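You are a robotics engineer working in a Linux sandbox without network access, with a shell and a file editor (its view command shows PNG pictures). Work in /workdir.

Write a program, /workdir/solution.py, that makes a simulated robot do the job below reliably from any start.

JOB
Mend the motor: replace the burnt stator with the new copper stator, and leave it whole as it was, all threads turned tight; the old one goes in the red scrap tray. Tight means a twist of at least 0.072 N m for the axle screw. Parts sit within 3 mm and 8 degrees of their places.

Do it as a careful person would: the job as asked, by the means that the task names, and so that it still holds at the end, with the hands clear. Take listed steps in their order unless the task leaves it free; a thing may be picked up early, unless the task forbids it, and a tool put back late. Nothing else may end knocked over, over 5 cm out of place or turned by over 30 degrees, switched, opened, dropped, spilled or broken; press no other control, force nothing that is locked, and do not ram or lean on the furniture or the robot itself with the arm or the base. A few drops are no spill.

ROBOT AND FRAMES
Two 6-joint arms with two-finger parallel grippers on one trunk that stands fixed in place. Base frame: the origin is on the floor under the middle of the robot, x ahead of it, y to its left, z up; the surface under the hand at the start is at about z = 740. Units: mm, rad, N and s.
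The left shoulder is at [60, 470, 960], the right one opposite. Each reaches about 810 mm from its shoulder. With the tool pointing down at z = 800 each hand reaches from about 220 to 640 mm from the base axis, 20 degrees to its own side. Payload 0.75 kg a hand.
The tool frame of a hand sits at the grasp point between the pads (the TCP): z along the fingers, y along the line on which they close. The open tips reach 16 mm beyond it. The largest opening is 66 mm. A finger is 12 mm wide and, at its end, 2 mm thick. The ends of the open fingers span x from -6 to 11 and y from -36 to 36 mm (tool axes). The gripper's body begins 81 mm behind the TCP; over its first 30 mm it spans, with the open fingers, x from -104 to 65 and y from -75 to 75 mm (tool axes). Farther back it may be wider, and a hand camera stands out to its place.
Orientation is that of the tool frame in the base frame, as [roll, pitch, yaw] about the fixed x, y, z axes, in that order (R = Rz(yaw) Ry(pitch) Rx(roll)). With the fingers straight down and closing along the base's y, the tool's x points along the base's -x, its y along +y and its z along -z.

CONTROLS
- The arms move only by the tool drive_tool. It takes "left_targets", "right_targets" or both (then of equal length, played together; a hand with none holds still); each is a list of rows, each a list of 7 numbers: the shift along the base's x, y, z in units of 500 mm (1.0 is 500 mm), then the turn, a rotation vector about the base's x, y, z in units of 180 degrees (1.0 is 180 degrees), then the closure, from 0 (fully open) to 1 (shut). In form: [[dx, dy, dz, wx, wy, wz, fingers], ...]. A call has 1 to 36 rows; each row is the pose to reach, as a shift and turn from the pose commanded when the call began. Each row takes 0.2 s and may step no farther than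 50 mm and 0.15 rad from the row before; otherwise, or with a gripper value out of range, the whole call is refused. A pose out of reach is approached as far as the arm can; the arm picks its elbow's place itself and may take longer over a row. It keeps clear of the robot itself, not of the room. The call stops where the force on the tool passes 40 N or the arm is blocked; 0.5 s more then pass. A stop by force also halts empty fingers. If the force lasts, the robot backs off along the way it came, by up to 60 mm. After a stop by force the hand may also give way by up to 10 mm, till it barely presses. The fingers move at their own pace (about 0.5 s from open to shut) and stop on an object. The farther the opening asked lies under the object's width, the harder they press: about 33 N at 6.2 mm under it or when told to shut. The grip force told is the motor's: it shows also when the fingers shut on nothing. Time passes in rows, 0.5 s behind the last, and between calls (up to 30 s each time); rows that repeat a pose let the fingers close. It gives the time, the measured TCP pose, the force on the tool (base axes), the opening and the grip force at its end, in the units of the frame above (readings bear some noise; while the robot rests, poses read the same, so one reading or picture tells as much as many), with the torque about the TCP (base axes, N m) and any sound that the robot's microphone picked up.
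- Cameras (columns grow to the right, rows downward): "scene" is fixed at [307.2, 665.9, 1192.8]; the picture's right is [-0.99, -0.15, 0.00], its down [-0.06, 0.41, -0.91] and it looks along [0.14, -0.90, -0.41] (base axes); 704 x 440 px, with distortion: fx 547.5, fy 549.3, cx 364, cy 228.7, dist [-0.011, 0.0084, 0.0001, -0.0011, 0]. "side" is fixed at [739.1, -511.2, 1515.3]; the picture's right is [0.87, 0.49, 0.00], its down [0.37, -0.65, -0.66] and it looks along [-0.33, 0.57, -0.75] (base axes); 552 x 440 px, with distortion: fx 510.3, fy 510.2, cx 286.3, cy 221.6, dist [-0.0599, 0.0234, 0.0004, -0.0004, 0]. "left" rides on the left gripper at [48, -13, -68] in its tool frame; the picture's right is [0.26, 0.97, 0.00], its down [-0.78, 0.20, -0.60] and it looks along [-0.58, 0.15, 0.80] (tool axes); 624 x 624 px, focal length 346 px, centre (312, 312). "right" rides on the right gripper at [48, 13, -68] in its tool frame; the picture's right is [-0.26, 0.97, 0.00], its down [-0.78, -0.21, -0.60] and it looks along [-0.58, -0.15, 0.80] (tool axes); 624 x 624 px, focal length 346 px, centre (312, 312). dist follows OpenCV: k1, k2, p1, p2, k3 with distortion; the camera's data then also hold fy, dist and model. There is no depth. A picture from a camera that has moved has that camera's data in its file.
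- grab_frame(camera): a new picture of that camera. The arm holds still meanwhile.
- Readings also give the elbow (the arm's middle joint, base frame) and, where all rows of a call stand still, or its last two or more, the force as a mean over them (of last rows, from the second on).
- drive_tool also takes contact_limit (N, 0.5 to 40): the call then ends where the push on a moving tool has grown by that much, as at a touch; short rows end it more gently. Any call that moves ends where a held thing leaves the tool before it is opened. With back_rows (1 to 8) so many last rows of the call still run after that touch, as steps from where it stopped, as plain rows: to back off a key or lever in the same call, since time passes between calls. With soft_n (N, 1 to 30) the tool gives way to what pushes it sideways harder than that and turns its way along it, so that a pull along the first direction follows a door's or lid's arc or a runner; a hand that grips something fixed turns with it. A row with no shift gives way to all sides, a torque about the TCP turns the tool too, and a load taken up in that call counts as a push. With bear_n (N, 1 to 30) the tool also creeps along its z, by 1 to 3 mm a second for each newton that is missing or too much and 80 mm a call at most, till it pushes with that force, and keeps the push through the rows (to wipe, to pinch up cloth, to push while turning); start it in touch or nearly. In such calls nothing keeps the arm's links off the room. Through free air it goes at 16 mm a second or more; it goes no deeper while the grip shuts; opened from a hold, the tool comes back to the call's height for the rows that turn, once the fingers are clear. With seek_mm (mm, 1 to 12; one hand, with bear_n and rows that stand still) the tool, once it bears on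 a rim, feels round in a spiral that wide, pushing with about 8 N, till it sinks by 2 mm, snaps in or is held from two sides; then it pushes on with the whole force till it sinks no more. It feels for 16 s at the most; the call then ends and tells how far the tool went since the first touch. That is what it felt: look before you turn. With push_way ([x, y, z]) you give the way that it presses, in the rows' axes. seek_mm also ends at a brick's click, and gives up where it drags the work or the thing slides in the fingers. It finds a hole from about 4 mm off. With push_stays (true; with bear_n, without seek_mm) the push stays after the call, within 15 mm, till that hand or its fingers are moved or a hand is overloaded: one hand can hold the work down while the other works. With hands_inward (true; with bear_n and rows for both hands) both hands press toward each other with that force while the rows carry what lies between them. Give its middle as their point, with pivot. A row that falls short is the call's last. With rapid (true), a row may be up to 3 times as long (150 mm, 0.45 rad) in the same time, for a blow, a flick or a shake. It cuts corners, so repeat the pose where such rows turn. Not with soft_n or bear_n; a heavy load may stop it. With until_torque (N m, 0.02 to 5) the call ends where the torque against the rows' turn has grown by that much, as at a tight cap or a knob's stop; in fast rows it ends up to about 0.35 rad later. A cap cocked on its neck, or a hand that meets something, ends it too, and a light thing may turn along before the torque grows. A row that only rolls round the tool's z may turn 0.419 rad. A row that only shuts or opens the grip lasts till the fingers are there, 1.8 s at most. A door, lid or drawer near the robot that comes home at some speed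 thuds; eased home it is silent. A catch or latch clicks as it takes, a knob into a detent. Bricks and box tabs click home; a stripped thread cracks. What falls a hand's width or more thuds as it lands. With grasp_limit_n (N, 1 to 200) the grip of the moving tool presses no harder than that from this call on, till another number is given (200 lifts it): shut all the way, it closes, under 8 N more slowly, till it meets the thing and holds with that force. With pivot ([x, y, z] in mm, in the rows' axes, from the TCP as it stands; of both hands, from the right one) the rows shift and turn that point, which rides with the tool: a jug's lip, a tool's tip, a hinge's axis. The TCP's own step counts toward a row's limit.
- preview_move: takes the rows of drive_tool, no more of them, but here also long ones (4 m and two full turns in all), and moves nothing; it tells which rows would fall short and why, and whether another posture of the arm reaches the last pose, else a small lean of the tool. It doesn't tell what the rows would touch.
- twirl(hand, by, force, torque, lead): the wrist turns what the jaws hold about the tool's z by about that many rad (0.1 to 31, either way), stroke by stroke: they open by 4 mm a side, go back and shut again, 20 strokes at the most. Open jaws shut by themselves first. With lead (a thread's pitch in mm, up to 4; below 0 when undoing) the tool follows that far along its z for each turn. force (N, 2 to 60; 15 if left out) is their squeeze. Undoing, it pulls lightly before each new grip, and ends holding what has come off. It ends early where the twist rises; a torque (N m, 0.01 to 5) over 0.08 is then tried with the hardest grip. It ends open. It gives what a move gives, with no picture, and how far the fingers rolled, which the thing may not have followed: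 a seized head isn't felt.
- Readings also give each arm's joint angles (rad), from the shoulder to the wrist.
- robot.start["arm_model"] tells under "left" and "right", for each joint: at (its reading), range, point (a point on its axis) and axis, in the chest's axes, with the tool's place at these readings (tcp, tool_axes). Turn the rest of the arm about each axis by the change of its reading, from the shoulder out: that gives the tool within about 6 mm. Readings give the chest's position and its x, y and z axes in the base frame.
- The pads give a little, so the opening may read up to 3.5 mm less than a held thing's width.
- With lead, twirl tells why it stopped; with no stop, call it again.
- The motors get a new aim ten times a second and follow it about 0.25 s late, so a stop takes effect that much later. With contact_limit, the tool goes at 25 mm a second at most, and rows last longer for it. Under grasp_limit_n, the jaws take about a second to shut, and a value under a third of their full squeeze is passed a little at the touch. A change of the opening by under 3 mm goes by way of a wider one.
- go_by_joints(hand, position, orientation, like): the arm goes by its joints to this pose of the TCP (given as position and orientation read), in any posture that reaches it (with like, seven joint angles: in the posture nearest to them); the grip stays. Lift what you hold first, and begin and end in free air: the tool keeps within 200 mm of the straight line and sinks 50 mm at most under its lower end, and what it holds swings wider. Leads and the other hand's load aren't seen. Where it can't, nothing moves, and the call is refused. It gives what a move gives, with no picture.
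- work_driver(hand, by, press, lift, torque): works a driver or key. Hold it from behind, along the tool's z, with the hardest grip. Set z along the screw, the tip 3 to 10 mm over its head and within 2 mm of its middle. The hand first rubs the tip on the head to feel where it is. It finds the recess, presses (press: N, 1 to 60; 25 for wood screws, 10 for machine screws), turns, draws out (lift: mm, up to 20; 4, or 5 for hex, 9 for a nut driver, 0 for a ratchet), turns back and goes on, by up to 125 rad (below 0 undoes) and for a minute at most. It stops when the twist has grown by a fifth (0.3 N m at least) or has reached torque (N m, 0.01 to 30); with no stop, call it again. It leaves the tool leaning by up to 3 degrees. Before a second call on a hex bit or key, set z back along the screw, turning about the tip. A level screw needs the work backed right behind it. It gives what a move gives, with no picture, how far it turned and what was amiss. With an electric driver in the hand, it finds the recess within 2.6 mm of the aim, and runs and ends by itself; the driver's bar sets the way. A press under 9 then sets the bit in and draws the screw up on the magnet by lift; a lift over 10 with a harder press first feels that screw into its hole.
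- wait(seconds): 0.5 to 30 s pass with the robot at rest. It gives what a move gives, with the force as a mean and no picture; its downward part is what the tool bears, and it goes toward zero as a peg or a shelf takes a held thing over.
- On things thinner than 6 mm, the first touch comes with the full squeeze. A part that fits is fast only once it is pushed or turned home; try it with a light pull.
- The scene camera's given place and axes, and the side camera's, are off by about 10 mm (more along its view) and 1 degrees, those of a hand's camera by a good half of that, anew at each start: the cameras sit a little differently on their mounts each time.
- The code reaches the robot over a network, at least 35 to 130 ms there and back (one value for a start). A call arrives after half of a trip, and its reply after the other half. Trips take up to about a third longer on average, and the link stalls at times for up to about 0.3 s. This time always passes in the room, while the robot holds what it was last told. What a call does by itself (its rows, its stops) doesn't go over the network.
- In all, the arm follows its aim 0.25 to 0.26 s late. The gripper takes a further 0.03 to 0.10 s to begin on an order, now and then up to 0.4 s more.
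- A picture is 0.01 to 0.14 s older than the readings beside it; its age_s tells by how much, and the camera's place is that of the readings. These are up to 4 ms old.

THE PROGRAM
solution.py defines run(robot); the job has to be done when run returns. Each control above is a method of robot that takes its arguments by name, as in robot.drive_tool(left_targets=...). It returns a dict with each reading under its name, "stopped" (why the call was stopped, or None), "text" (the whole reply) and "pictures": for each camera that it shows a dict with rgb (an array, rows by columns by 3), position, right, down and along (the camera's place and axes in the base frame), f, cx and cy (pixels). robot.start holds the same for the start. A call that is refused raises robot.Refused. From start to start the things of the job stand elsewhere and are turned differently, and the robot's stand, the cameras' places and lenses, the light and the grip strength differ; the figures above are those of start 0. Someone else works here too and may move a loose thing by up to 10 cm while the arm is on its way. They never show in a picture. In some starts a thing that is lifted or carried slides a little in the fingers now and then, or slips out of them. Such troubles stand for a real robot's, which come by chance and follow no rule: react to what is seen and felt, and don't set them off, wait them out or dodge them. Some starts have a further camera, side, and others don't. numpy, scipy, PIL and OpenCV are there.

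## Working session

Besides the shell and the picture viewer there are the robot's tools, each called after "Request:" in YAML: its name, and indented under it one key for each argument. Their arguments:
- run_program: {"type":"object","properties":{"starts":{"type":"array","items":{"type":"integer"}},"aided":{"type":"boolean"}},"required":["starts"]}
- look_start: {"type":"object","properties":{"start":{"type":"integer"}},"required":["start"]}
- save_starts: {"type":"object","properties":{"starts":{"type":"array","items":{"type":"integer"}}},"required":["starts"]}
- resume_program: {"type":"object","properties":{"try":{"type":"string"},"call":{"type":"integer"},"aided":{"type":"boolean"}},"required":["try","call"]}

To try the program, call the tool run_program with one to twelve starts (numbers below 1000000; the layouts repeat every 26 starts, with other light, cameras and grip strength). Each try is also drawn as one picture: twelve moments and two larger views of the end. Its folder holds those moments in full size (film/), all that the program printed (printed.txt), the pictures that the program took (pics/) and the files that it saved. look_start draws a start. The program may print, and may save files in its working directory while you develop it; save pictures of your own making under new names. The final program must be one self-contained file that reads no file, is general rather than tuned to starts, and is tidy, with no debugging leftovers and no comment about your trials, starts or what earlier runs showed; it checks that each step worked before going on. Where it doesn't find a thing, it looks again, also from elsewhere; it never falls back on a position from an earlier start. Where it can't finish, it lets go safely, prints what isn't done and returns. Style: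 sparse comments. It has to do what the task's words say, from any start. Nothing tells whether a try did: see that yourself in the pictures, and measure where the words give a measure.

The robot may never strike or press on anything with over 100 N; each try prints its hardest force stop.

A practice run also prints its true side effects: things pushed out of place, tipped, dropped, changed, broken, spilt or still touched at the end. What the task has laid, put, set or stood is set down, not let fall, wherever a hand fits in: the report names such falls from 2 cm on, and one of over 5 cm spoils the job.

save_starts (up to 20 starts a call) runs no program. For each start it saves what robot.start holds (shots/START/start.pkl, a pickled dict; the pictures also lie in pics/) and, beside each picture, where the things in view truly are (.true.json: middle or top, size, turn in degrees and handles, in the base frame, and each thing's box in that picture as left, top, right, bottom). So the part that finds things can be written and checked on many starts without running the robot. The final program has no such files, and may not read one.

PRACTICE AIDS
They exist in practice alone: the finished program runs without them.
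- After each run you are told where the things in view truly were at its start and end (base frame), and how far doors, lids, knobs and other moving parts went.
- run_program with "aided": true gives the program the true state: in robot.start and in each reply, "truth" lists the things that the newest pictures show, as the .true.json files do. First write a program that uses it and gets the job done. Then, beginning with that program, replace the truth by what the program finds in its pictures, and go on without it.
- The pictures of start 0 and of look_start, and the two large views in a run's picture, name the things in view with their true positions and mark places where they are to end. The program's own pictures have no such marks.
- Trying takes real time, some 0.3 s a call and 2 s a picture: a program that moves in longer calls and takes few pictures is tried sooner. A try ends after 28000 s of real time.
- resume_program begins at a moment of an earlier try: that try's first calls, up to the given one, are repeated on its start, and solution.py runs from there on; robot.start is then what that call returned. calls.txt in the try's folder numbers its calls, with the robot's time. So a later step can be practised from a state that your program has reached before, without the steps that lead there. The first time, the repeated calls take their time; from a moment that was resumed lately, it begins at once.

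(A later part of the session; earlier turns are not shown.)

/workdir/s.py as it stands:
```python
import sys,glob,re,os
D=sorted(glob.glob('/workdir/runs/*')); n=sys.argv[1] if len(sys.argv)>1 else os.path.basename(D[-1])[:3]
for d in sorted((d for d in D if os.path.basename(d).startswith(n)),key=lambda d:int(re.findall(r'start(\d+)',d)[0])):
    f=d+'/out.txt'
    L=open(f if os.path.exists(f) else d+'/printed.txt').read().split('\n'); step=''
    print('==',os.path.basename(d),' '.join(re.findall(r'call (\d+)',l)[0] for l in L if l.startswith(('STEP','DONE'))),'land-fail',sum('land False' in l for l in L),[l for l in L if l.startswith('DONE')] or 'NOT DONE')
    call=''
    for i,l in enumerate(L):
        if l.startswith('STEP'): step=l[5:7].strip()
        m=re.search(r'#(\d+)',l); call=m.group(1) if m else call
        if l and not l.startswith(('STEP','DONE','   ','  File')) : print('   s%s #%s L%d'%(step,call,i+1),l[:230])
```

Request:
run_program:
  starts: [230,231,232,233,234,235,236,237]
  aided: true

```text
start 230: the program ran to its end; ended at 516 s after 366 calls; force stops 0; side effects: none; picture: runs/067_start230/film.png
truly, at the start (base frame, mm): copper stator middle [549.0, -42.0, 749.0], turned 8.0 degrees; ball bearing middle [515.0, -150.0, 798.0], turned -90.0 degrees; rotor bell middle [515.0, -150.0, 792.0], turned -90.0 degrees; brass cup washer middle [515.0, -150.0, 812.0], turned -90.0 degrees; axle screw middle [515.0, -150.0, 811.0], turned -90.0 degrees; burnt stator middle [515.0, -150.0, 784.0], turned -90.0 degrees; scrap top [370.0, 38.0, 744.0], turned -110.0 degrees; yellow screwdriver middle [541.0, -361.0, 824.0], turned -68.0 degrees; red scrap tray middle [370.0, 38.0, 756.0], turned -110.0 degrees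; stator holder middle [530.0, 65.0, 749.0], turned -90.0 degrees; screwdriver holder middle [533.0, -343.0, 768.0], turned -68.0 degrees
truly, at the end (base frame, mm): copper stator middle [515.0, -150.0, 784.0], turned 1.0 degrees; ball bearing middle [515.0, -150.0, 798.0], turned -89.0 degrees; rotor bell middle [516.0, -150.0, 792.0], turned -89.0 degrees; brass cup washer middle [515.0, -150.0, 812.0], turned -89.0 degrees; axle screw middle [515.0, -150.0, 811.0], turned 2.0 degrees; burnt stator middle [368.0, 25.0, 752.0], turned -89.0 degrees; scrap top [370.0, 38.0, 744.0], turned -110.0 degrees; yellow screwdriver middle [541.0, -361.0, 824.0], turned -68.0 degrees; screwdriver holder middle [533.0, -343.0, 768.0], turned -68.0 degrees

start 231: the program ran to its end; ended at 541 s after 368 calls; force stops 0; side effects: none; picture: runs/067_start231/film.png
truly, at the start (base frame, mm): copper stator middle [410.0, 202.0, 749.0], turned -146.0 degrees; ball bearing middle [515.0, -100.0, 798.0], turned -90.0 degrees; rotor bell middle [515.0, -100.0, 792.0], turned -90.0 degrees; brass cup washer middle [515.0, -100.0, 812.0], turned -90.0 degrees; axle screw middle [515.0, -100.0, 811.0], turned -90.0 degrees; burnt stator middle [515.0, -100.0, 784.0], turned -90.0 degrees; scrap top [359.0, 47.0, 744.0], turned -100.0 degrees; red scrap tray middle [359.0, 47.0, 756.0], turned -100.0 degrees; stator holder middle [530.0, 115.0, 749.0], turned -90.0 degrees; yellow screwdriver middle [571.0, -368.0, 824.0], turned -80.0 degrees; screwdriver holder middle [568.0, -348.0, 768.0], turned -80.0 degrees
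truly, at the end (base frame, mm): copper stator middle [515.0, -100.0, 784.0], turned 60.0 degrees; rotor bell middle [515.0, -101.0, 792.0], turned -90.0 degrees; brass cup washer middle [515.0, -100.0, 812.0], turned 107.0 degrees; burnt stator middle [360.0, 47.0, 752.0], turned -90.0 degrees; scrap top [359.0, 48.0, 744.0], turned -100.0 degrees; yellow screwdriver middle [571.0, -368.0, 824.0], turned -80.0 degrees; screwdriver holder middle [568.0, -348.0, 768.0], turned -80.0 degrees

start 232: the program ran to its end; ended at 581 s after 398 calls; force stops 0; side effects: none; picture: runs/067_start232/film.png
truly, at the start (base frame, mm): copper stator middle [524.0, 73.0, 749.0], turned 111.0 degrees; ball bearing middle [465.0, -50.0, 798.0], turned -90.0 degrees; rotor bell middle [465.0, -50.0, 792.0], turned -90.0 degrees; brass cup washer middle [465.0, -50.0, 812.0], turned -90.0 degrees; axle screw middle [465.0, -50.0, 811.0], turned -90.0 degrees; burnt stator middle [465.0, -50.0, 784.0], turned -90.0 degrees; scrap top [338.0, 225.0, 744.0], turned -71.0 degrees; yellow screwdriver middle [453.0, -246.0, 824.0], turned -103.0 degrees; screwdriver holder middle [458.0, -227.0, 768.0], turned -103.0 degrees; red scrap tray middle [338.0, 225.0, 756.0], turned -71.0 degrees; stator holder middle [480.0, 165.0, 749.0], turned -90.0 degrees; motor leaflet middle [720.0, -72.0, 873.0], turned -104.0 degrees
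truly, at the end (base frame, mm): copper stator middle [465.0, -50.0, 784.0], turned 90.0 degrees; ball bearing middle [465.0, -50.0, 798.0], turned -75.0 degrees; rotor bell middle [465.0, -50.0, 792.0], turned -90.0 degrees; brass cup washer middle [466.0, -50.0, 812.0], turned -91.0 degrees; axle screw middle [465.0, -50.0, 811.0], turned 117.0 degrees; burnt stator middle [340.0, 224.0, 752.0], turned -30.0 degrees; scrap top [338.0, 225.0, 744.0], turned -71.0 degrees; yellow screwdriver middle [453.0, -246.0, 824.0], turned -103.0 degrees; red scrap tray middle [338.0, 225.0, 756.0], turned -71.0 degrees; screwdriver holder middle [458.0, -227.0, 768.0], turned -103.0 degrees; stator holder middle [480.0, 165.0, 749.0], turned -90.0 degrees

start 233: the program ran to its end; ended at 517 s after 369 calls; force stops 0; side effects: none; picture: runs/067_start233/film.png
truly, at the start (base frame, mm): copper stator middle [606.0, -170.0, 749.0], turned 34.0 degrees; rotor bell middle [515.0, -200.0, 792.0], turned -90.0 degrees; brass cup washer middle [515.0, -200.0, 812.0], turned -90.0 degrees; axle screw middle [515.0, -200.0, 811.0], turned -90.0 degrees; scrap top [370.0, -14.0, 744.0], turned -98.0 degrees; yellow screwdriver middle [405.0, -469.0, 824.0], turned -68.0 degrees; red scrap tray middle [370.0, -14.0, 756.0], turned -98.0 degrees; screwdriver holder middle [397.0, -450.0, 768.0], turned -68.0 degrees; stator holder middle [530.0, 15.0, 749.0], turned -90.0 degrees
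truly, at the end (base frame, mm): copper stator middle [515.0, -200.0, 784.0], turned 121.0 degrees; rotor bell middle [515.0, -199.0, 792.0], turned -90.0 degrees; brass cup washer middle [515.0, -199.0, 812.0], turned -90.0 degrees; axle screw middle [515.0, -200.0, 811.0], turned -26.0 degrees; burnt stator middle [372.0, -14.0, 752.0], turned -90.0 degrees; scrap top [370.0, -14.0, 744.0], turned -98.0 degrees; yellow screwdriver middle [405.0, -469.0, 824.0], turned -68.0 degrees; screwdriver holder middle [397.0, -450.0, 768.0], turned -68.0 degrees

start 234: the program ran to its end; ended at 482 s after 318 calls; force stops 0; side effects: none; picture: runs/067_start234/film.png
truly, at the start (base frame, mm): copper stator middle [549.0, -199.0, 759.0], turned 110.0 degrees; rotor bell middle [515.0, -150.0, 792.0], turned -90.0 degrees; brass cup washer middle [515.0, -150.0, 812.0], turned -90.0 degrees; axle screw middle [515.0, -150.0, 811.0], turned -90.0 degrees; scrap top [397.0, 100.0, 744.0], turned -106.0 degrees; yellow screwdriver middle [385.0, -422.0, 824.0], turned -129.0 degrees; screwdriver holder middle [397.0, -406.0, 768.0], turned -129.0 degrees; red scrap tray middle [397.0, 100.0, 756.0], turned -106.0 degrees; stator holder middle [530.0, 65.0, 749.0], turned -90.0 degrees
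truly, at the end (base frame, mm): copper stator middle [515.0, -150.0, 784.0], turned -180.0 degrees; ball bearing middle [515.0, -150.0, 798.0], turned -89.0 degrees; rotor bell middle [515.0, -151.0, 792.0], turned -91.0 degrees; brass cup washer middle [515.0, -150.0, 812.0], turned 128.0 degrees; axle screw middle [515.0, -150.0, 811.0], turned 17.0 degrees; burnt stator middle [392.0, 84.0, 752.0], turned -55.0 degrees; scrap top [397.0, 100.0, 744.0], turned -106.0 degrees; yellow screwdriver middle [385.0, -422.0, 824.0], turned -129.0 degrees; screwdriver holder middle [397.0, -406.0, 768.0], turned -129.0 degrees; red scrap tray middle [397.0, 100.0, 756.0], turned -106.0 degrees

start 235: the program ran to its end; ended at 535 s after 379 calls; force stops 0; side effects: none; picture: runs/067_start235/film.png
truly, at the start (base frame, mm): copper stator middle [356.0, -189.0, 749.0], turned 160.0 degrees; ball bearing middle [465.0, -150.0, 798.0], turned -90.0 degrees; rotor bell middle [465.0, -150.0, 792.0], turned -90.0 degrees; brass cup washer middle [465.0, -150.0, 812.0], turned -90.0 degrees; axle screw middle [465.0, -150.0, 811.0], turned -90.0 degrees; burnt stator middle [465.0, -150.0, 784.0], turned -90.0 degrees; scrap top [340.0, 75.0, 744.0], turned -105.0 degrees; yellow screwdriver middle [381.0, -322.0, 824.0], turned -113.0 degrees; screwdriver holder middle [389.0, -303.0, 768.0], turned -113.0 degrees; red scrap tray middle [340.0, 75.0, 756.0], turned -105.0 degrees; stator holder middle [480.0, 65.0, 749.0], turned -90.0 degrees; motor leaflet middle [764.0, -214.0, 873.0], turned -79.0 degrees
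truly, at the end (base frame, mm): copper stator middle [465.0, -150.0, 784.0], turned 150.0 degrees; ball bearing middle [465.0, -150.0, 798.0], turned -90.0 degrees; rotor bell middle [466.0, -150.0, 792.0], turned -90.0 degrees; brass cup washer middle [465.0, -150.0, 812.0], turned -90.0 degrees; axle screw middle [465.0, -150.0, 811.0], turned 16.0 degrees; burnt stator middle [337.0, 63.0, 752.0], turned -88.0 degrees; scrap top [340.0, 75.0, 744.0], turned -105.0 degrees; yellow screwdriver middle [381.0, -322.0, 824.0], turned -113.0 degrees; screwdriver holder middle [389.0, -303.0, 768.0], turned -113.0 degrees; red scrap tray middle [340.0, 75.0, 756.0], turned -105.0 degrees

start 236: the program ran to its end; ended at 632 s after 441 calls; force stops 0; side effects: none; picture: runs/067_start236/film.png
truly, at the start (base frame, mm): copper stator middle [527.0, -3.0, 754.0], turned 79.0 degrees; ball bearing middle [465.0, -50.0, 798.0], turned -90.0 degrees; rotor bell middle [465.0, -50.0, 792.0], turned -90.0 degrees; brass cup washer middle [465.0, -50.0, 812.0], turned -90.0 degrees; axle screw middle [465.0, -50.0, 811.0], turned -90.0 degrees; burnt stator middle [465.0, -50.0, 784.0], turned -90.0 degrees; scrap top [350.0, 138.0, 744.0], turned -114.0 degrees; red scrap tray middle [350.0, 138.0, 756.0], turned -114.0 degrees; stator holder middle [480.0, 165.0, 749.0], turned -90.0 degrees; yellow screwdriver middle [415.0, -273.0, 824.0], turned -61.0 degrees; screwdriver holder middle [405.0, -256.0, 768.0], turned -61.0 degrees
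truly, at the end (base frame, mm): copper stator middle [465.0, -50.0, 784.0], turned 60.0 degrees; rotor bell middle [465.0, -51.0, 792.0], turned -90.0 degrees; brass cup washer middle [465.0, -51.0, 812.0], turned -90.0 degrees; axle screw middle [465.0, -50.0, 811.0], turned 88.0 degrees; burnt stator middle [338.0, 115.0, 752.0], turned -93.0 degrees; scrap top [350.0, 138.0, 744.0], turned -114.0 degrees; yellow screwdriver middle [415.0, -273.0, 824.0], turned -61.0 degrees; screwdriver holder middle [405.0, -256.0, 768.0], turned -61.0 degrees; red scrap tray middle [350.0, 138.0, 756.0], turned -114.0 degrees; stator holder middle [480.0, 165.0, 749.0], turned -90.0 degrees

start 237: the program ran to its end; ended at 475 s after 321 calls; force stops 0; side effects: none; picture: runs/067_start237/film.png
truly, at the start (base frame, mm): copper stator middle [378.0, -125.0, 759.0], turned 11.0 degrees; ball bearing middle [415.0, -150.0, 798.0], turned -90.0 degrees; rotor bell middle [415.0, -150.0, 792.0], turned -90.0 degrees; brass cup washer middle [415.0, -150.0, 812.0], turned -90.0 degrees; axle screw middle [415.0, -150.0, 811.0], turned -90.0 degrees; burnt stator middle [415.0, -150.0, 784.0], turned -90.0 degrees; scrap top [321.0, -13.0, 744.0], turned -86.0 degrees; yellow screwdriver middle [366.0, -374.0, 824.0], turned -128.0 degrees; screwdriver holder middle [379.0, -358.0, 768.0], turned -128.0 degrees; red scrap tray middle [321.0, -13.0, 756.0], turned -86.0 degrees; stator holder middle [430.0, 65.0, 749.0], turned -90.0 degrees; motor leaflet middle [674.0, -211.0, 873.0], turned -97.0 degrees
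truly, at the end (base frame, mm): copper stator middle [415.0, -150.0, 784.0], turned 60.0 degrees; ball bearing middle [415.0, -150.0, 798.0], turned -90.0 degrees; rotor bell middle [415.0, -150.0, 792.0], turned -90.0 degrees; brass cup washer middle [415.0, -149.0, 812.0], turned -90.0 degrees; axle screw middle [415.0, -150.0, 811.0], turned 3.0 degrees; burnt stator middle [322.0, -12.0, 752.0], turned -91.0 degrees; scrap top [321.0, -13.0, 744.0], turned -86.0 degrees; yellow screwdriver middle [366.0, -374.0, 824.0], turned -128.0 degrees; screwdriver holder middle [379.0, -358.0, 768.0], turned -128.0 degrees
```

```bash
cd /workdir && python3 s.py 067; for n in 230 231 232 233 234 235 236 237; do echo == $n; awk '/STEP 9/,0' runs/067_start$n/out.txt | grep -E "STANCE|likeness|#[0-9]+ screw" | tail -40 | sed -E 's/TRUE //g; s/ \(0\)//g; s/^ +//' | cut -c1-60 | awk '/STANCE/{print} !/STANCE/{a[++n]=$0} END{for(i=n-5;i<=n;i++) printf "%s | ", a[i]; print ""}'; done
```

```text
== 067_start230 0 34 37 92 114 136 158 204 240 291 362 366 land-fail 1 ['DONE call 366, 516 s, real 803 s, cpu 62 s, 222 MB']
== 067_start231 0 34 37 111 135 156 180 233 260 284 364 368 land-fail 1 ['DONE call 368, 541 s, real 802 s, cpu 56 s, 215 MB']
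   s9 #356 L344   #356 524s drive_tool {} stopped in row 7 (right hand): the held thing left the tool; the commanded pose is now the measured one []
== 067_start232 0 35 38 109 131 153 196 246 286 311 394 398 land-fail 0 ['DONE call 398, 581 s, real 818 s, cpu 63 s, 226 MB']
   s2 #48 L42   #48 87s drive_tool {} stopped in row 11 (right hand): the held thing left the tool; the commanded pose is now the measured one []
   s7 #251 L236 the bearing is not where it was; trying again
   s7 #251 L237   HUNT bearing [-104.34  -87.82   -0.05]
== 067_start233 0 34 37 87 108 130 155 211 251 282 365 369 land-fail 0 ['DONE call 369, 517 s, real 759 s, cpu 62 s, 214 MB']
   s9 #346 L338   #346 486s drive_tool {} stopped in row 7 (right hand): the held thing left the tool; the commanded pose is now the measured one []
== 067_start234 0 34 37 90 111 131 158 191 216 241 314 318 land-fail 0 ['DONE call 318, 482 s, real 734 s, cpu 58 s, 213 MB']
== 067_start235 0 34 37 92 113 134 170 212 243 298 375 379 land-fail 1 ['DONE call 379, 535 s, real 795 s, cpu 60 s, 216 MB']
   s5 #137 L126 the fingers don't get round the burnt stator; trying again
== 067_start236 0 34 37 117 138 162 187 249 280 303 436 441 land-fail 0 ['DONE call 441, 632 s, real 890 s, cpu 60 s, 217 MB']
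   s2 #49 L41   #49 88s drive_tool {} stopped in row 8 (right hand): the held thing left the tool; the commanded pose is now the measured one []
   s9 #357 L329   #357 525s drive_tool {} stopped in row 12 (right hand): the held thing left the tool; the commanded pose is now the measured one []
   s9 #370 L338   #370 541s drive_tool {} stopped in row 7 (right hand): the held thing left the tool; the commanded pose is now the measured one []
   s9 #390 L353   #390 567s drive_tool {} stopped in row 7 (right hand): the held thing left the tool; the commanded pose is now the measured one []
   s9 #404 L362   #404 584s drive_tool {} stopped in row 7 (right hand): the held thing left the tool; the commanded pose is now the measured one []
   s9 #415 L370   #415 596s drive_tool {} stopped in row 7 (right hand): the held thing left the tool; the commanded pose is now the measured one []
   s9 #428 L379   #428 612s drive_tool {} stopped in row 7 (right hand): the held thing left the tool; the commanded pose is now the measured one []
== 067_start237 0 34 37 88 109 130 153 185 212 242 317 321 land-fail 0 ['DONE call 321, 475 s, real 691 s, cpu 59 s, 220 MB']
== 230
#301 STANCE 0.75 0.52 -165 [ 0.  0. 66.] y14 t0 [ 0.  0. 62.
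#349 screw 0.24 [ 0.  0. 61.] y5 t0 [ 0.  0. 62.] y-89 t0 | likeness 0.552 | #356 screw 0.01 [ 0.  0. 61.] y2 t0 [ 0.  0. 62.] y-89 t0 | likeness 0.891 | #362 screw 0.33 [ 0.  0. 61.] y2 t0 [ 0.  0. 62.] y-89 t0 | likeness 0.848 | 
== 231
#294 STANCE 0.87 0.53 -150 [ 0.  0. 66.] y39 t0 [ 0. -1. 62.
#346 screw -0.91 [ 0.  0. 61.] y13 t0 [ 0.  0. 62.] y107 t0 | likeness 0.400 | #354 screw -0.64 [ 0.  0. 61.] y13 t0 [ 0.  0. 62.] y107 t0 | likeness 0.907 | #364 screw -0.70 [ 0.  0. 61.] y13 t0 [ 0.  0. 62.] y107 t0 | likeness 0.906 | 
== 232
#321 STANCE 0.83 0.52 0 [ 0.  0. 66.] y145 t0 [ 1.  0. 62.] 
#383 screw -1.04 [ 0.  0. 61.] y118 t0 [ 1.  0. 62.] y-91 t0 | likeness 0.667 | #388 screw -0.95 [ 0.  0. 61.] y117 t0 [ 1.  0. 62.] y-91 t0 | likeness 0.914 | #394 screw -0.74 [ 0.  0. 61.] y117 t0 [ 1.  0. 62.] y-91 t0 | likeness 0.903 | 
== 233
#296 STANCE 0.88 0.52 -165 [ 0.  0. 66.] y4 t0 [ 0.  1. 62.]
#354 screw -0.45 [ 0.  0. 61.] y-26 t0 [ 0.  1. 62.] y-90 t0 | likeness 0.294 | #360 screw -0.89 [ 0.  0. 61.] y-26 t0 [ 0.  1. 62.] y-90 t0 | likeness 0.868 | #365 screw -1.36 [ 0.  0. 61.] y-26 t0 [ 0.  1. 62.] y-90 t0 | likeness 0.935 | 
== 234
#255 STANCE 0.89 0.54 -165 [ 0.  0. 66.] y36 t0 [ 0. -1. 62.
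#304 screw -0.99 [ 0.  0. 61.] y17 t0 [ 0.  0. 62.] y128 t0 | likeness 0.467 | #309 screw -0.95 [ 0.  0. 61.] y17 t0 [ 0.  0. 62.] y128 t0 | likeness 0.937 | #314 screw -1.34 [ 0.  0. 61.] y17 t0 [ 0.  0. 62.] y128 t0 | likeness 0.864 | 
== 235
#312 STANCE 0.81 0.51 -150 [ 0.  0. 66.] y27 t0 [ 0.  0. 62.
#365 screw -1.26 [ 0.  0. 61.] y18 t0 [ 0.  0. 62.] y-90 t0 | likeness 0.494 | #370 screw -1.17 [ 0.  0. 61.] y16 t0 [ 0.  0. 62.] y-90 t0 | likeness 0.922 | #375 screw -0.96 [ 0.  0. 61.] y16 t0 [ 0.  0. 62.] y-90 t0 | likeness 0.956 | 
== 236
#313 STANCE 0.86 0.49 -165 [ 0.  0. 66.] y126 t0 [ 0. -1. 62
likeness 0.907 | #412 screw -0.62 [ 0.  0. 61.] y88 t0 [ 0. -1. 62.] y-90 t0 | #423 screw -0.85 [ 0.  0. 61.] y88 t0 [ 0. -1. 62.] y-90 t0 | likeness 0.920 | #436 screw -0.94 [ 0.  0. 61.] y88 t0 [ 0. -1. 62.] y-90 t0 | likeness 0.895 | 
== 237
#256 STANCE 0.91 0.53 15 [ 0.  0. 66.] y21 t0 [ 0.  1. 62.] 
#306 screw -0.71 [ 0.  0. 61.] y9 t0 [ 0.  1. 62.] y-90 t0 | likeness 0.587 | #311 screw -1.07 [ 0.  0. 61.] y4 t0 [ 0.  1. 62.] y-90 t0 | likeness 0.891 | #317 screw -1.32 [ 0.  0. 61.] y3 t0 [ 0.  1. 62.] y-90 t0 | likeness 0.933 | 
```

Request:
run_program:
  starts: [238,239,240,241,242,243,244,245]
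  aided: true

```text
start 238: the program ran to its end; ended at 501 s after 350 calls; force stops 0; side effects: none; picture: runs/068_start238/film.png
truly, at the start (base frame, mm): copper stator middle [389.0, -235.0, 749.0], turned -105.0 degrees; ball bearing middle [515.0, -200.0, 798.0], turned -90.0 degrees; rotor bell middle [515.0, -200.0, 792.0], turned -90.0 degrees; brass cup washer middle [515.0, -200.0, 812.0], turned -90.0 degrees; axle screw middle [515.0, -200.0, 811.0], turned -90.0 degrees; burnt stator middle [515.0, -200.0, 784.0], turned -90.0 degrees; scrap top [396.0, 90.0, 744.0], turned -111.0 degrees; red scrap tray middle [396.0, 90.0, 756.0], turned -111.0 degrees; yellow screwdriver middle [495.0, -416.0, 824.0], turned -123.0 degrees; stator holder middle [530.0, 15.0, 749.0], turned -90.0 degrees; screwdriver holder middle [506.0, -399.0, 768.0], turned -123.0 degrees
truly, at the end (base frame, mm): copper stator middle [515.0, -200.0, 784.0], turned -120.0 degrees; rotor bell middle [515.0, -200.0, 792.0], turned -90.0 degrees; brass cup washer middle [515.0, -200.0, 812.0], turned -101.0 degrees; axle screw middle [515.0, -200.0, 811.0], turned 29.0 degrees; burnt stator middle [391.0, 78.0, 752.0], turned -89.0 degrees; scrap top [396.0, 90.0, 744.0], turned -111.0 degrees; yellow screwdriver middle [495.0, -416.0, 824.0], turned -123.0 degrees; screwdriver holder middle [506.0, -399.0, 768.0], turned -123.0 degrees; red scrap tray middle [396.0, 90.0, 756.0], turned -111.0 degrees

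start 239: the program ran to its end; ended at 701 s after 482 calls; force stops 0; side effects: none; picture: runs/068_start239/film.png
truly, at the start (base frame, mm): copper stator middle [475.0, -102.0, 759.0], turned -109.0 degrees; ball bearing middle [515.0, -100.0, 798.0], turned -90.0 degrees; rotor bell middle [515.0, -100.0, 792.0], turned -90.0 degrees; brass cup washer middle [515.0, -100.0, 812.0], turned -90.0 degrees; axle screw middle [515.0, -100.0, 811.0], turned -90.0 degrees; burnt stator middle [515.0, -100.0, 784.0], turned -90.0 degrees; scrap top [381.0, 55.0, 744.0], turned -81.0 degrees; red scrap tray middle [381.0, 55.0, 756.0], turned -81.0 degrees; yellow screwdriver middle [440.0, -221.0, 824.0], turned -54.0 degrees; stator holder middle [530.0, 115.0, 749.0], turned -90.0 degrees; screwdriver holder middle [428.0, -205.0, 768.0], turned -54.0 degrees; motor leaflet middle [747.0, -31.0, 873.0], turned -108.0 degrees
truly, at the end (base frame, mm): copper stator middle [515.0, -100.0, 784.0], turned -120.0 degrees; ball bearing middle [515.0, -100.0, 798.0], turned -91.0 degrees; rotor bell middle [515.0, -99.0, 792.0], turned -90.0 degrees; brass cup washer middle [514.0, -100.0, 812.0], turned -96.0 degrees; axle screw middle [515.0, -100.0, 811.0], turned -71.0 degrees; burnt stator middle [377.0, 49.0, 752.0], turned -89.0 degrees; scrap top [381.0, 55.0, 744.0], turned -81.0 degrees; yellow screwdriver middle [440.0, -221.0, 824.0], turned -54.0 degrees; screwdriver holder middle [428.0, -205.0, 768.0], turned -54.0 degrees; red scrap tray middle [381.0, 55.0, 756.0], turned -81.0 degrees

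start 240: the program ran to its end; ended at 533 s after 378 calls; force stops 0; side effects: none; picture: runs/068_start240/film.png
truly, at the start (base frame, mm): copper stator middle [540.0, -235.0, 749.0], turned 57.0 degrees; ball bearing middle [515.0, -100.0, 798.0], turned -90.0 degrees; rotor bell middle [515.0, -100.0, 792.0], turned -90.0 degrees; brass cup washer middle [515.0, -100.0, 812.0], turned -90.0 degrees; axle screw middle [515.0, -100.0, 811.0], turned -90.0 degrees; burnt stator middle [515.0, -100.0, 784.0], turned -90.0 degrees; scrap top [412.0, 165.0, 744.0], turned -80.0 degrees; red scrap tray middle [412.0, 165.0, 756.0], turned -80.0 degrees; yellow screwdriver middle [605.0, -389.0, 824.0], turned -66.0 degrees; stator holder middle [530.0, 115.0, 749.0], turned -90.0 degrees; screwdriver holder middle [597.0, -371.0, 768.0], turned -66.0 degrees; motor leaflet middle [773.0, -152.0, 873.0], turned -89.0 degrees
truly, at the end (base frame, mm): copper stator middle [515.0, -100.0, 784.0], turned 60.0 degrees; rotor bell middle [515.0, -100.0, 792.0], turned -90.0 degrees; brass cup washer middle [515.0, -100.0, 812.0], turned -91.0 degrees; axle screw middle [515.0, -100.0, 811.0], turned 27.0 degrees; burnt stator middle [414.0, 171.0, 752.0], turned -58.0 degrees; scrap top [412.0, 165.0, 744.0], turned -80.0 degrees; yellow screwdriver middle [605.0, -389.0, 824.0], turned -66.0 degrees; red scrap tray middle [412.0, 165.0, 756.0], turned -80.0 degrees; screwdriver holder middle [597.0, -371.0, 768.0], turned -66.0 degrees

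start 241: the program ran to its end; ended at 529 s after 362 calls; force stops 0; side effects: none; picture: runs/068_start241/film.png
truly, at the start (base frame, mm): copper stator middle [399.0, -210.0, 749.0], turned 122.0 degrees; rotor bell middle [465.0, -150.0, 792.0], turned -90.0 degrees; brass cup washer middle [465.0, -150.0, 812.0], turned -90.0 degrees; axle screw middle [465.0, -150.0, 811.0], turned -90.0 degrees; burnt stator middle [465.0, -150.0, 784.0], turned -90.0 degrees; scrap top [364.0, 79.0, 744.0], turned -71.0 degrees; red scrap tray middle [364.0, 79.0, 756.0], turned -71.0 degrees; yellow screwdriver middle [532.0, -371.0, 824.0], turned -72.0 degrees; stator holder middle [480.0, 65.0, 749.0], turned -90.0 degrees; screwdriver holder middle [526.0, -352.0, 768.0], turned -72.0 degrees; motor leaflet middle [724.0, -210.0, 873.0], turned -80.0 degrees
truly, at the end (base frame, mm): copper stator middle [465.0, -150.0, 784.0], turned 120.0 degrees; ball bearing middle [465.0, -150.0, 798.0], turned -91.0 degrees; rotor bell middle [466.0, -150.0, 792.0], turned -90.0 degrees; brass cup washer middle [465.0, -150.0, 812.0], turned -92.0 degrees; axle screw middle [465.0, -150.0, 811.0], turned -33.0 degrees; burnt stator middle [359.0, 66.0, 752.0], turned -89.0 degrees; scrap top [364.0, 79.0, 744.0], turned -71.0 degrees; yellow screwdriver middle [532.0, -371.0, 824.0], turned -72.0 degrees; screwdriver holder middle [526.0, -352.0, 768.0], turned -72.0 degrees; red scrap tray middle [364.0, 79.0, 756.0], turned -71.0 degrees

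start 242: the program ran to its end; ended at 566 s after 388 calls; force stops 0; side effects: none; picture: runs/068_start242/film.png
truly, at the start (base frame, mm): copper stator middle [567.0, -31.0, 755.0], turned 7.0 degrees; ball bearing middle [565.0, -200.0, 798.0], turned -90.0 degrees; rotor bell middle [565.0, -200.0, 792.0], turned -90.0 degrees; brass cup washer middle [565.0, -200.0, 812.0], turned -90.0 degrees; axle screw middle [565.0, -200.0, 811.0], turned -90.0 degrees; burnt stator middle [565.0, -200.0, 784.0], turned -90.0 degrees; scrap top [450.0, -39.0, 744.0], turned -104.0 degrees; red scrap tray middle [450.0, -39.0, 756.0], turned -104.0 degrees; yellow screwdriver middle [576.0, -375.0, 824.0], turned -91.0 degrees; stator holder middle [587.0, 19.0, 749.0], turned -79.0 degrees; screwdriver holder middle [576.0, -355.0, 768.0], turned -91.0 degrees; motor leaflet middle [740.0, -70.0, 873.0], turned -90.0 degrees
truly, at the end (base frame, mm): copper stator middle [565.0, -200.0, 784.0], turned 60.0 degrees; rotor bell middle [566.0, -200.0, 792.0], turned -89.0 degrees; brass cup washer middle [565.0, -200.0, 812.0], turned 73.0 degrees; axle screw middle [565.0, -200.0, 811.0], turned 23.0 degrees; burnt stator middle [456.0, -37.0, 752.0], turned -88.0 degrees; scrap top [450.0, -39.0, 744.0], turned -104.0 degrees; yellow screwdriver middle [576.0, -375.0, 824.0], turned -91.0 degrees; screwdriver holder middle [576.0, -355.0, 768.0], turned -91.0 degrees

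start 243: the program ran to its end; ended at 441 s after 323 calls; force stops 0; side effects: none; picture: runs/068_start243/film.png
truly, at the start (base frame, mm): copper stator middle [328.0, -88.0, 749.0], turned -114.0 degrees; ball bearing middle [465.0, -100.0, 798.0], turned -90.0 degrees; rotor bell middle [465.0, -100.0, 792.0], turned -90.0 degrees; brass cup washer middle [465.0, -100.0, 812.0], turned -90.0 degrees; axle screw middle [465.0, -100.0, 811.0], turned -90.0 degrees; burnt stator middle [465.0, -100.0, 784.0], turned -90.0 degrees; scrap top [318.0, 120.0, 744.0], turned -87.0 degrees; yellow screwdriver middle [461.0, -319.0, 824.0], turned -90.0 degrees; red scrap tray middle [318.0, 120.0, 756.0], turned -87.0 degrees; stator holder middle [480.0, 115.0, 749.0], turned -90.0 degrees; screwdriver holder middle [461.0, -299.0, 768.0], turned -90.0 degrees
truly, at the end (base frame, mm): copper stator middle [465.0, -100.0, 784.0], turned -120.0 degrees; ball bearing middle [465.0, -100.0, 798.0], turned -91.0 degrees; rotor bell middle [466.0, -100.0, 792.0], turned -90.0 degrees; brass cup washer middle [465.0, -99.0, 812.0], turned -90.0 degrees; axle screw middle [465.0, -100.0, 811.0], turned -38.0 degrees; burnt stator middle [322.0, 103.0, 752.0], turned -55.0 degrees; scrap top [318.0, 120.0, 744.0], turned -87.0 degrees; yellow screwdriver middle [461.0, -319.0, 824.0], turned -90.0 degrees; screwdriver holder middle [461.0, -299.0, 768.0], turned -90.0 degrees; red scrap tray middle [318.0, 120.0, 756.0], turned -87.0 degrees; stator holder middle [480.0, 115.0, 749.0], turned -90.0 degrees

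start 244: the program ran to its end; ended at 513 s after 355 calls; force stops 0; side effects: none; picture: runs/068_start244/film.png
truly, at the start (base frame, mm): copper stator middle [590.0, -127.0, 749.0], turned 10.0 degrees; ball bearing middle [465.0, -100.0, 798.0], turned -90.0 degrees; rotor bell middle [465.0, -100.0, 792.0], turned -90.0 degrees; brass cup washer middle [465.0, -100.0, 812.0], turned -90.0 degrees; axle screw middle [465.0, -100.0, 811.0], turned -90.0 degrees; burnt stator middle [465.0, -100.0, 784.0], turned -90.0 degrees; scrap top [347.0, 216.0, 744.0], turned -57.0 degrees; yellow screwdriver middle [370.0, -292.0, 824.0], turned -80.0 degrees; screwdriver holder middle [366.0, -273.0, 768.0], turned -80.0 degrees; red scrap tray middle [347.0, 216.0, 756.0], turned -57.0 degrees; stator holder middle [480.0, 115.0, 749.0], turned -90.0 degrees
truly, at the end (base frame, mm): copper stator middle [465.0, -100.0, 784.0], turned 30.0 degrees; rotor bell middle [465.0, -100.0, 792.0], turned -90.0 degrees; brass cup washer middle [465.0, -100.0, 812.0], turned -91.0 degrees; axle screw middle [465.0, -100.0, 811.0], turned 30.0 degrees; burnt stator middle [350.0, 217.0, 752.0], turned -68.0 degrees; scrap top [347.0, 216.0, 744.0], turned -57.0 degrees; yellow screwdriver middle [370.0, -292.0, 824.0], turned -80.0 degrees; screwdriver holder middle [366.0, -273.0, 768.0], turned -80.0 degrees; red scrap tray middle [347.0, 216.0, 756.0], turned -57.0 degrees; stator holder middle [480.0, 115.0, 749.0], turned -90.0 degrees

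start 245: the program ran to its end; ended at 473 s after 326 calls; force stops 0; side effects: none; picture: runs/068_start245/film.png
truly, at the start (base frame, mm): copper stator middle [588.0, -191.0, 749.0], turned 131.0 degrees; ball bearing middle [515.0, -150.0, 798.0], turned -90.0 degrees; rotor bell middle [515.0, -150.0, 792.0], turned -90.0 degrees; brass cup washer middle [515.0, -150.0, 812.0], turned -90.0 degrees; axle screw middle [515.0, -150.0, 811.0], turned -90.0 degrees; burnt stator middle [515.0, -150.0, 784.0], turned -90.0 degrees; scrap top [364.0, 58.0, 744.0], turned -101.0 degrees; yellow screwdriver middle [435.0, -307.0, 824.0], turned -54.0 degrees; screwdriver holder middle [424.0, -290.0, 768.0], turned -54.0 degrees; red scrap tray middle [364.0, 58.0, 756.0], turned -101.0 degrees; stator holder middle [530.0, 65.0, 749.0], turned -90.0 degrees
truly, at the end (base frame, mm): copper stator middle [515.0, -150.0, 784.0], turned 150.0 degrees; ball bearing middle [515.0, -150.0, 798.0], turned -90.0 degrees; rotor bell middle [515.0, -150.0, 792.0], turned -90.0 degrees; brass cup washer middle [515.0, -149.0, 812.0], turned -103.0 degrees; axle screw middle [515.0, -150.0, 811.0], turned 48.0 degrees; burnt stator middle [363.0, 43.0, 752.0], turned -90.0 degrees; scrap top [364.0, 58.0, 744.0], turned -101.0 degrees; yellow screwdriver middle [435.0, -307.0, 824.0], turned -54.0 degrees; screwdriver holder middle [424.0, -290.0, 768.0], turned -54.0 degrees; red scrap tray middle [364.0, 58.0, 756.0], turned -101.0 degrees
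```

```bash
cd /workdir && python3 s.py 068
```

```text
== 068_start238 0 34 37 90 112 134 162 194 229 263 346 350 land-fail 0 ['DONE call 350, 501 s, real 707 s, cpu 39 s, 223 MB']
== 068_start239 0 35 39 98 125 148 177 305 340 381 477 482 land-fail 0 ['DONE call 482, 701 s, real 959 s, cpu 52 s, 217 MB']
   s6 #214 L176 the copper stator doesn't lie true in the fingers; trying again
   s6 #258 L222 the copper stator doesn't lie true in the fingers; trying again
   s9 #444 L402   #444 645s drive_tool {} stopped in row 15 (right hand): the held thing left the tool; the commanded pose is now the measured one []
   s9 #463 L417   #463 674s drive_tool {} stopped in row 6 (right hand): the held thing left the tool; the commanded pose is now the measured one []
== 068_start240 0 34 37 104 125 147 191 224 250 274 374 378 land-fail 0 ['DONE call 378, 533 s, real 763 s, cpu 42 s, 217 MB']
   s9 #352 L334   #352 497s drive_tool {} stopped in row 7 (right hand): the held thing left the tool; the commanded pose is now the measured one []
== 068_start241 0 34 37 92 114 135 159 188 214 239 358 362 land-fail 0 ['DONE call 362, 529 s, real 728 s, cpu 46 s, 216 MB']
== 068_start242 0 34 37 99 122 146 170 228 258 311 384 388 land-fail 0 ['DONE call 388, 566 s, real 827 s, cpu 41 s, 215 MB']
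== 068_start243 0 34 37 90 111 133 155 183 209 231 319 323 land-fail 0 ['DONE call 323, 441 s, real 673 s, cpu 39 s, 217 MB']
   s9 #292 L293   #292 399s drive_tool {} stopped in row 15 (right hand): the held thing left the tool; the commanded pose is now the measured one []
== 068_start244 0 34 37 88 110 132 177 225 249 277 351 355 land-fail 0 ['DONE call 355, 513 s, real 738 s, cpu 45 s, 217 MB']
== 068_start245 0 35 39 93 115 137 162 193 222 245 322 326 land-fail 0 ['DONE call 326, 473 s, real 672 s, cpu 39 s, 214 MB']
```

```bash
cd /workdir && ./b.sh final && python3 dev/lint.py; wc -l solution.py; cat b.sh; cat main.py
```

```text
unused arg prepare t 740
unused arg adopt shot 775
unused arg outline eye 866
unused arg areas eye 869
unused arg areas eye 906
unused arg prepare t 938
unused arg prepare t 963
1725 lines; longest 128 ; over 130: 0 ; over 120: 23
1724 solution.py
#!/bin/bash
# b.sh [python lines appended to the debug build]; b.sh final -> the plain program
cd /workdir
if [ "$1" = final ]; then cat src/*.py main.py > solution.py; else cat src/*.py dbg.py > solution.py; [ -f "$1" ] && cat "$1" >> solution.py || echo "$1" >> solution.py; fi
python3 -m py_compile solution.py


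def run(robot):
    job = Job(robot)
    steps = job.steps()
    try:
        while steps:
            job.attempt(*steps[0][1:])
            steps.pop(0)
    except Exception as trouble:
        print(f'Gave up: {trouble}. Not done: ' + '; '.join(step[0] for step in steps) + '.')
    try:
        job.attempt(job.withdraw)
    except Exception as trouble:
        print(f'The hands are not clear: {trouble}.')
```

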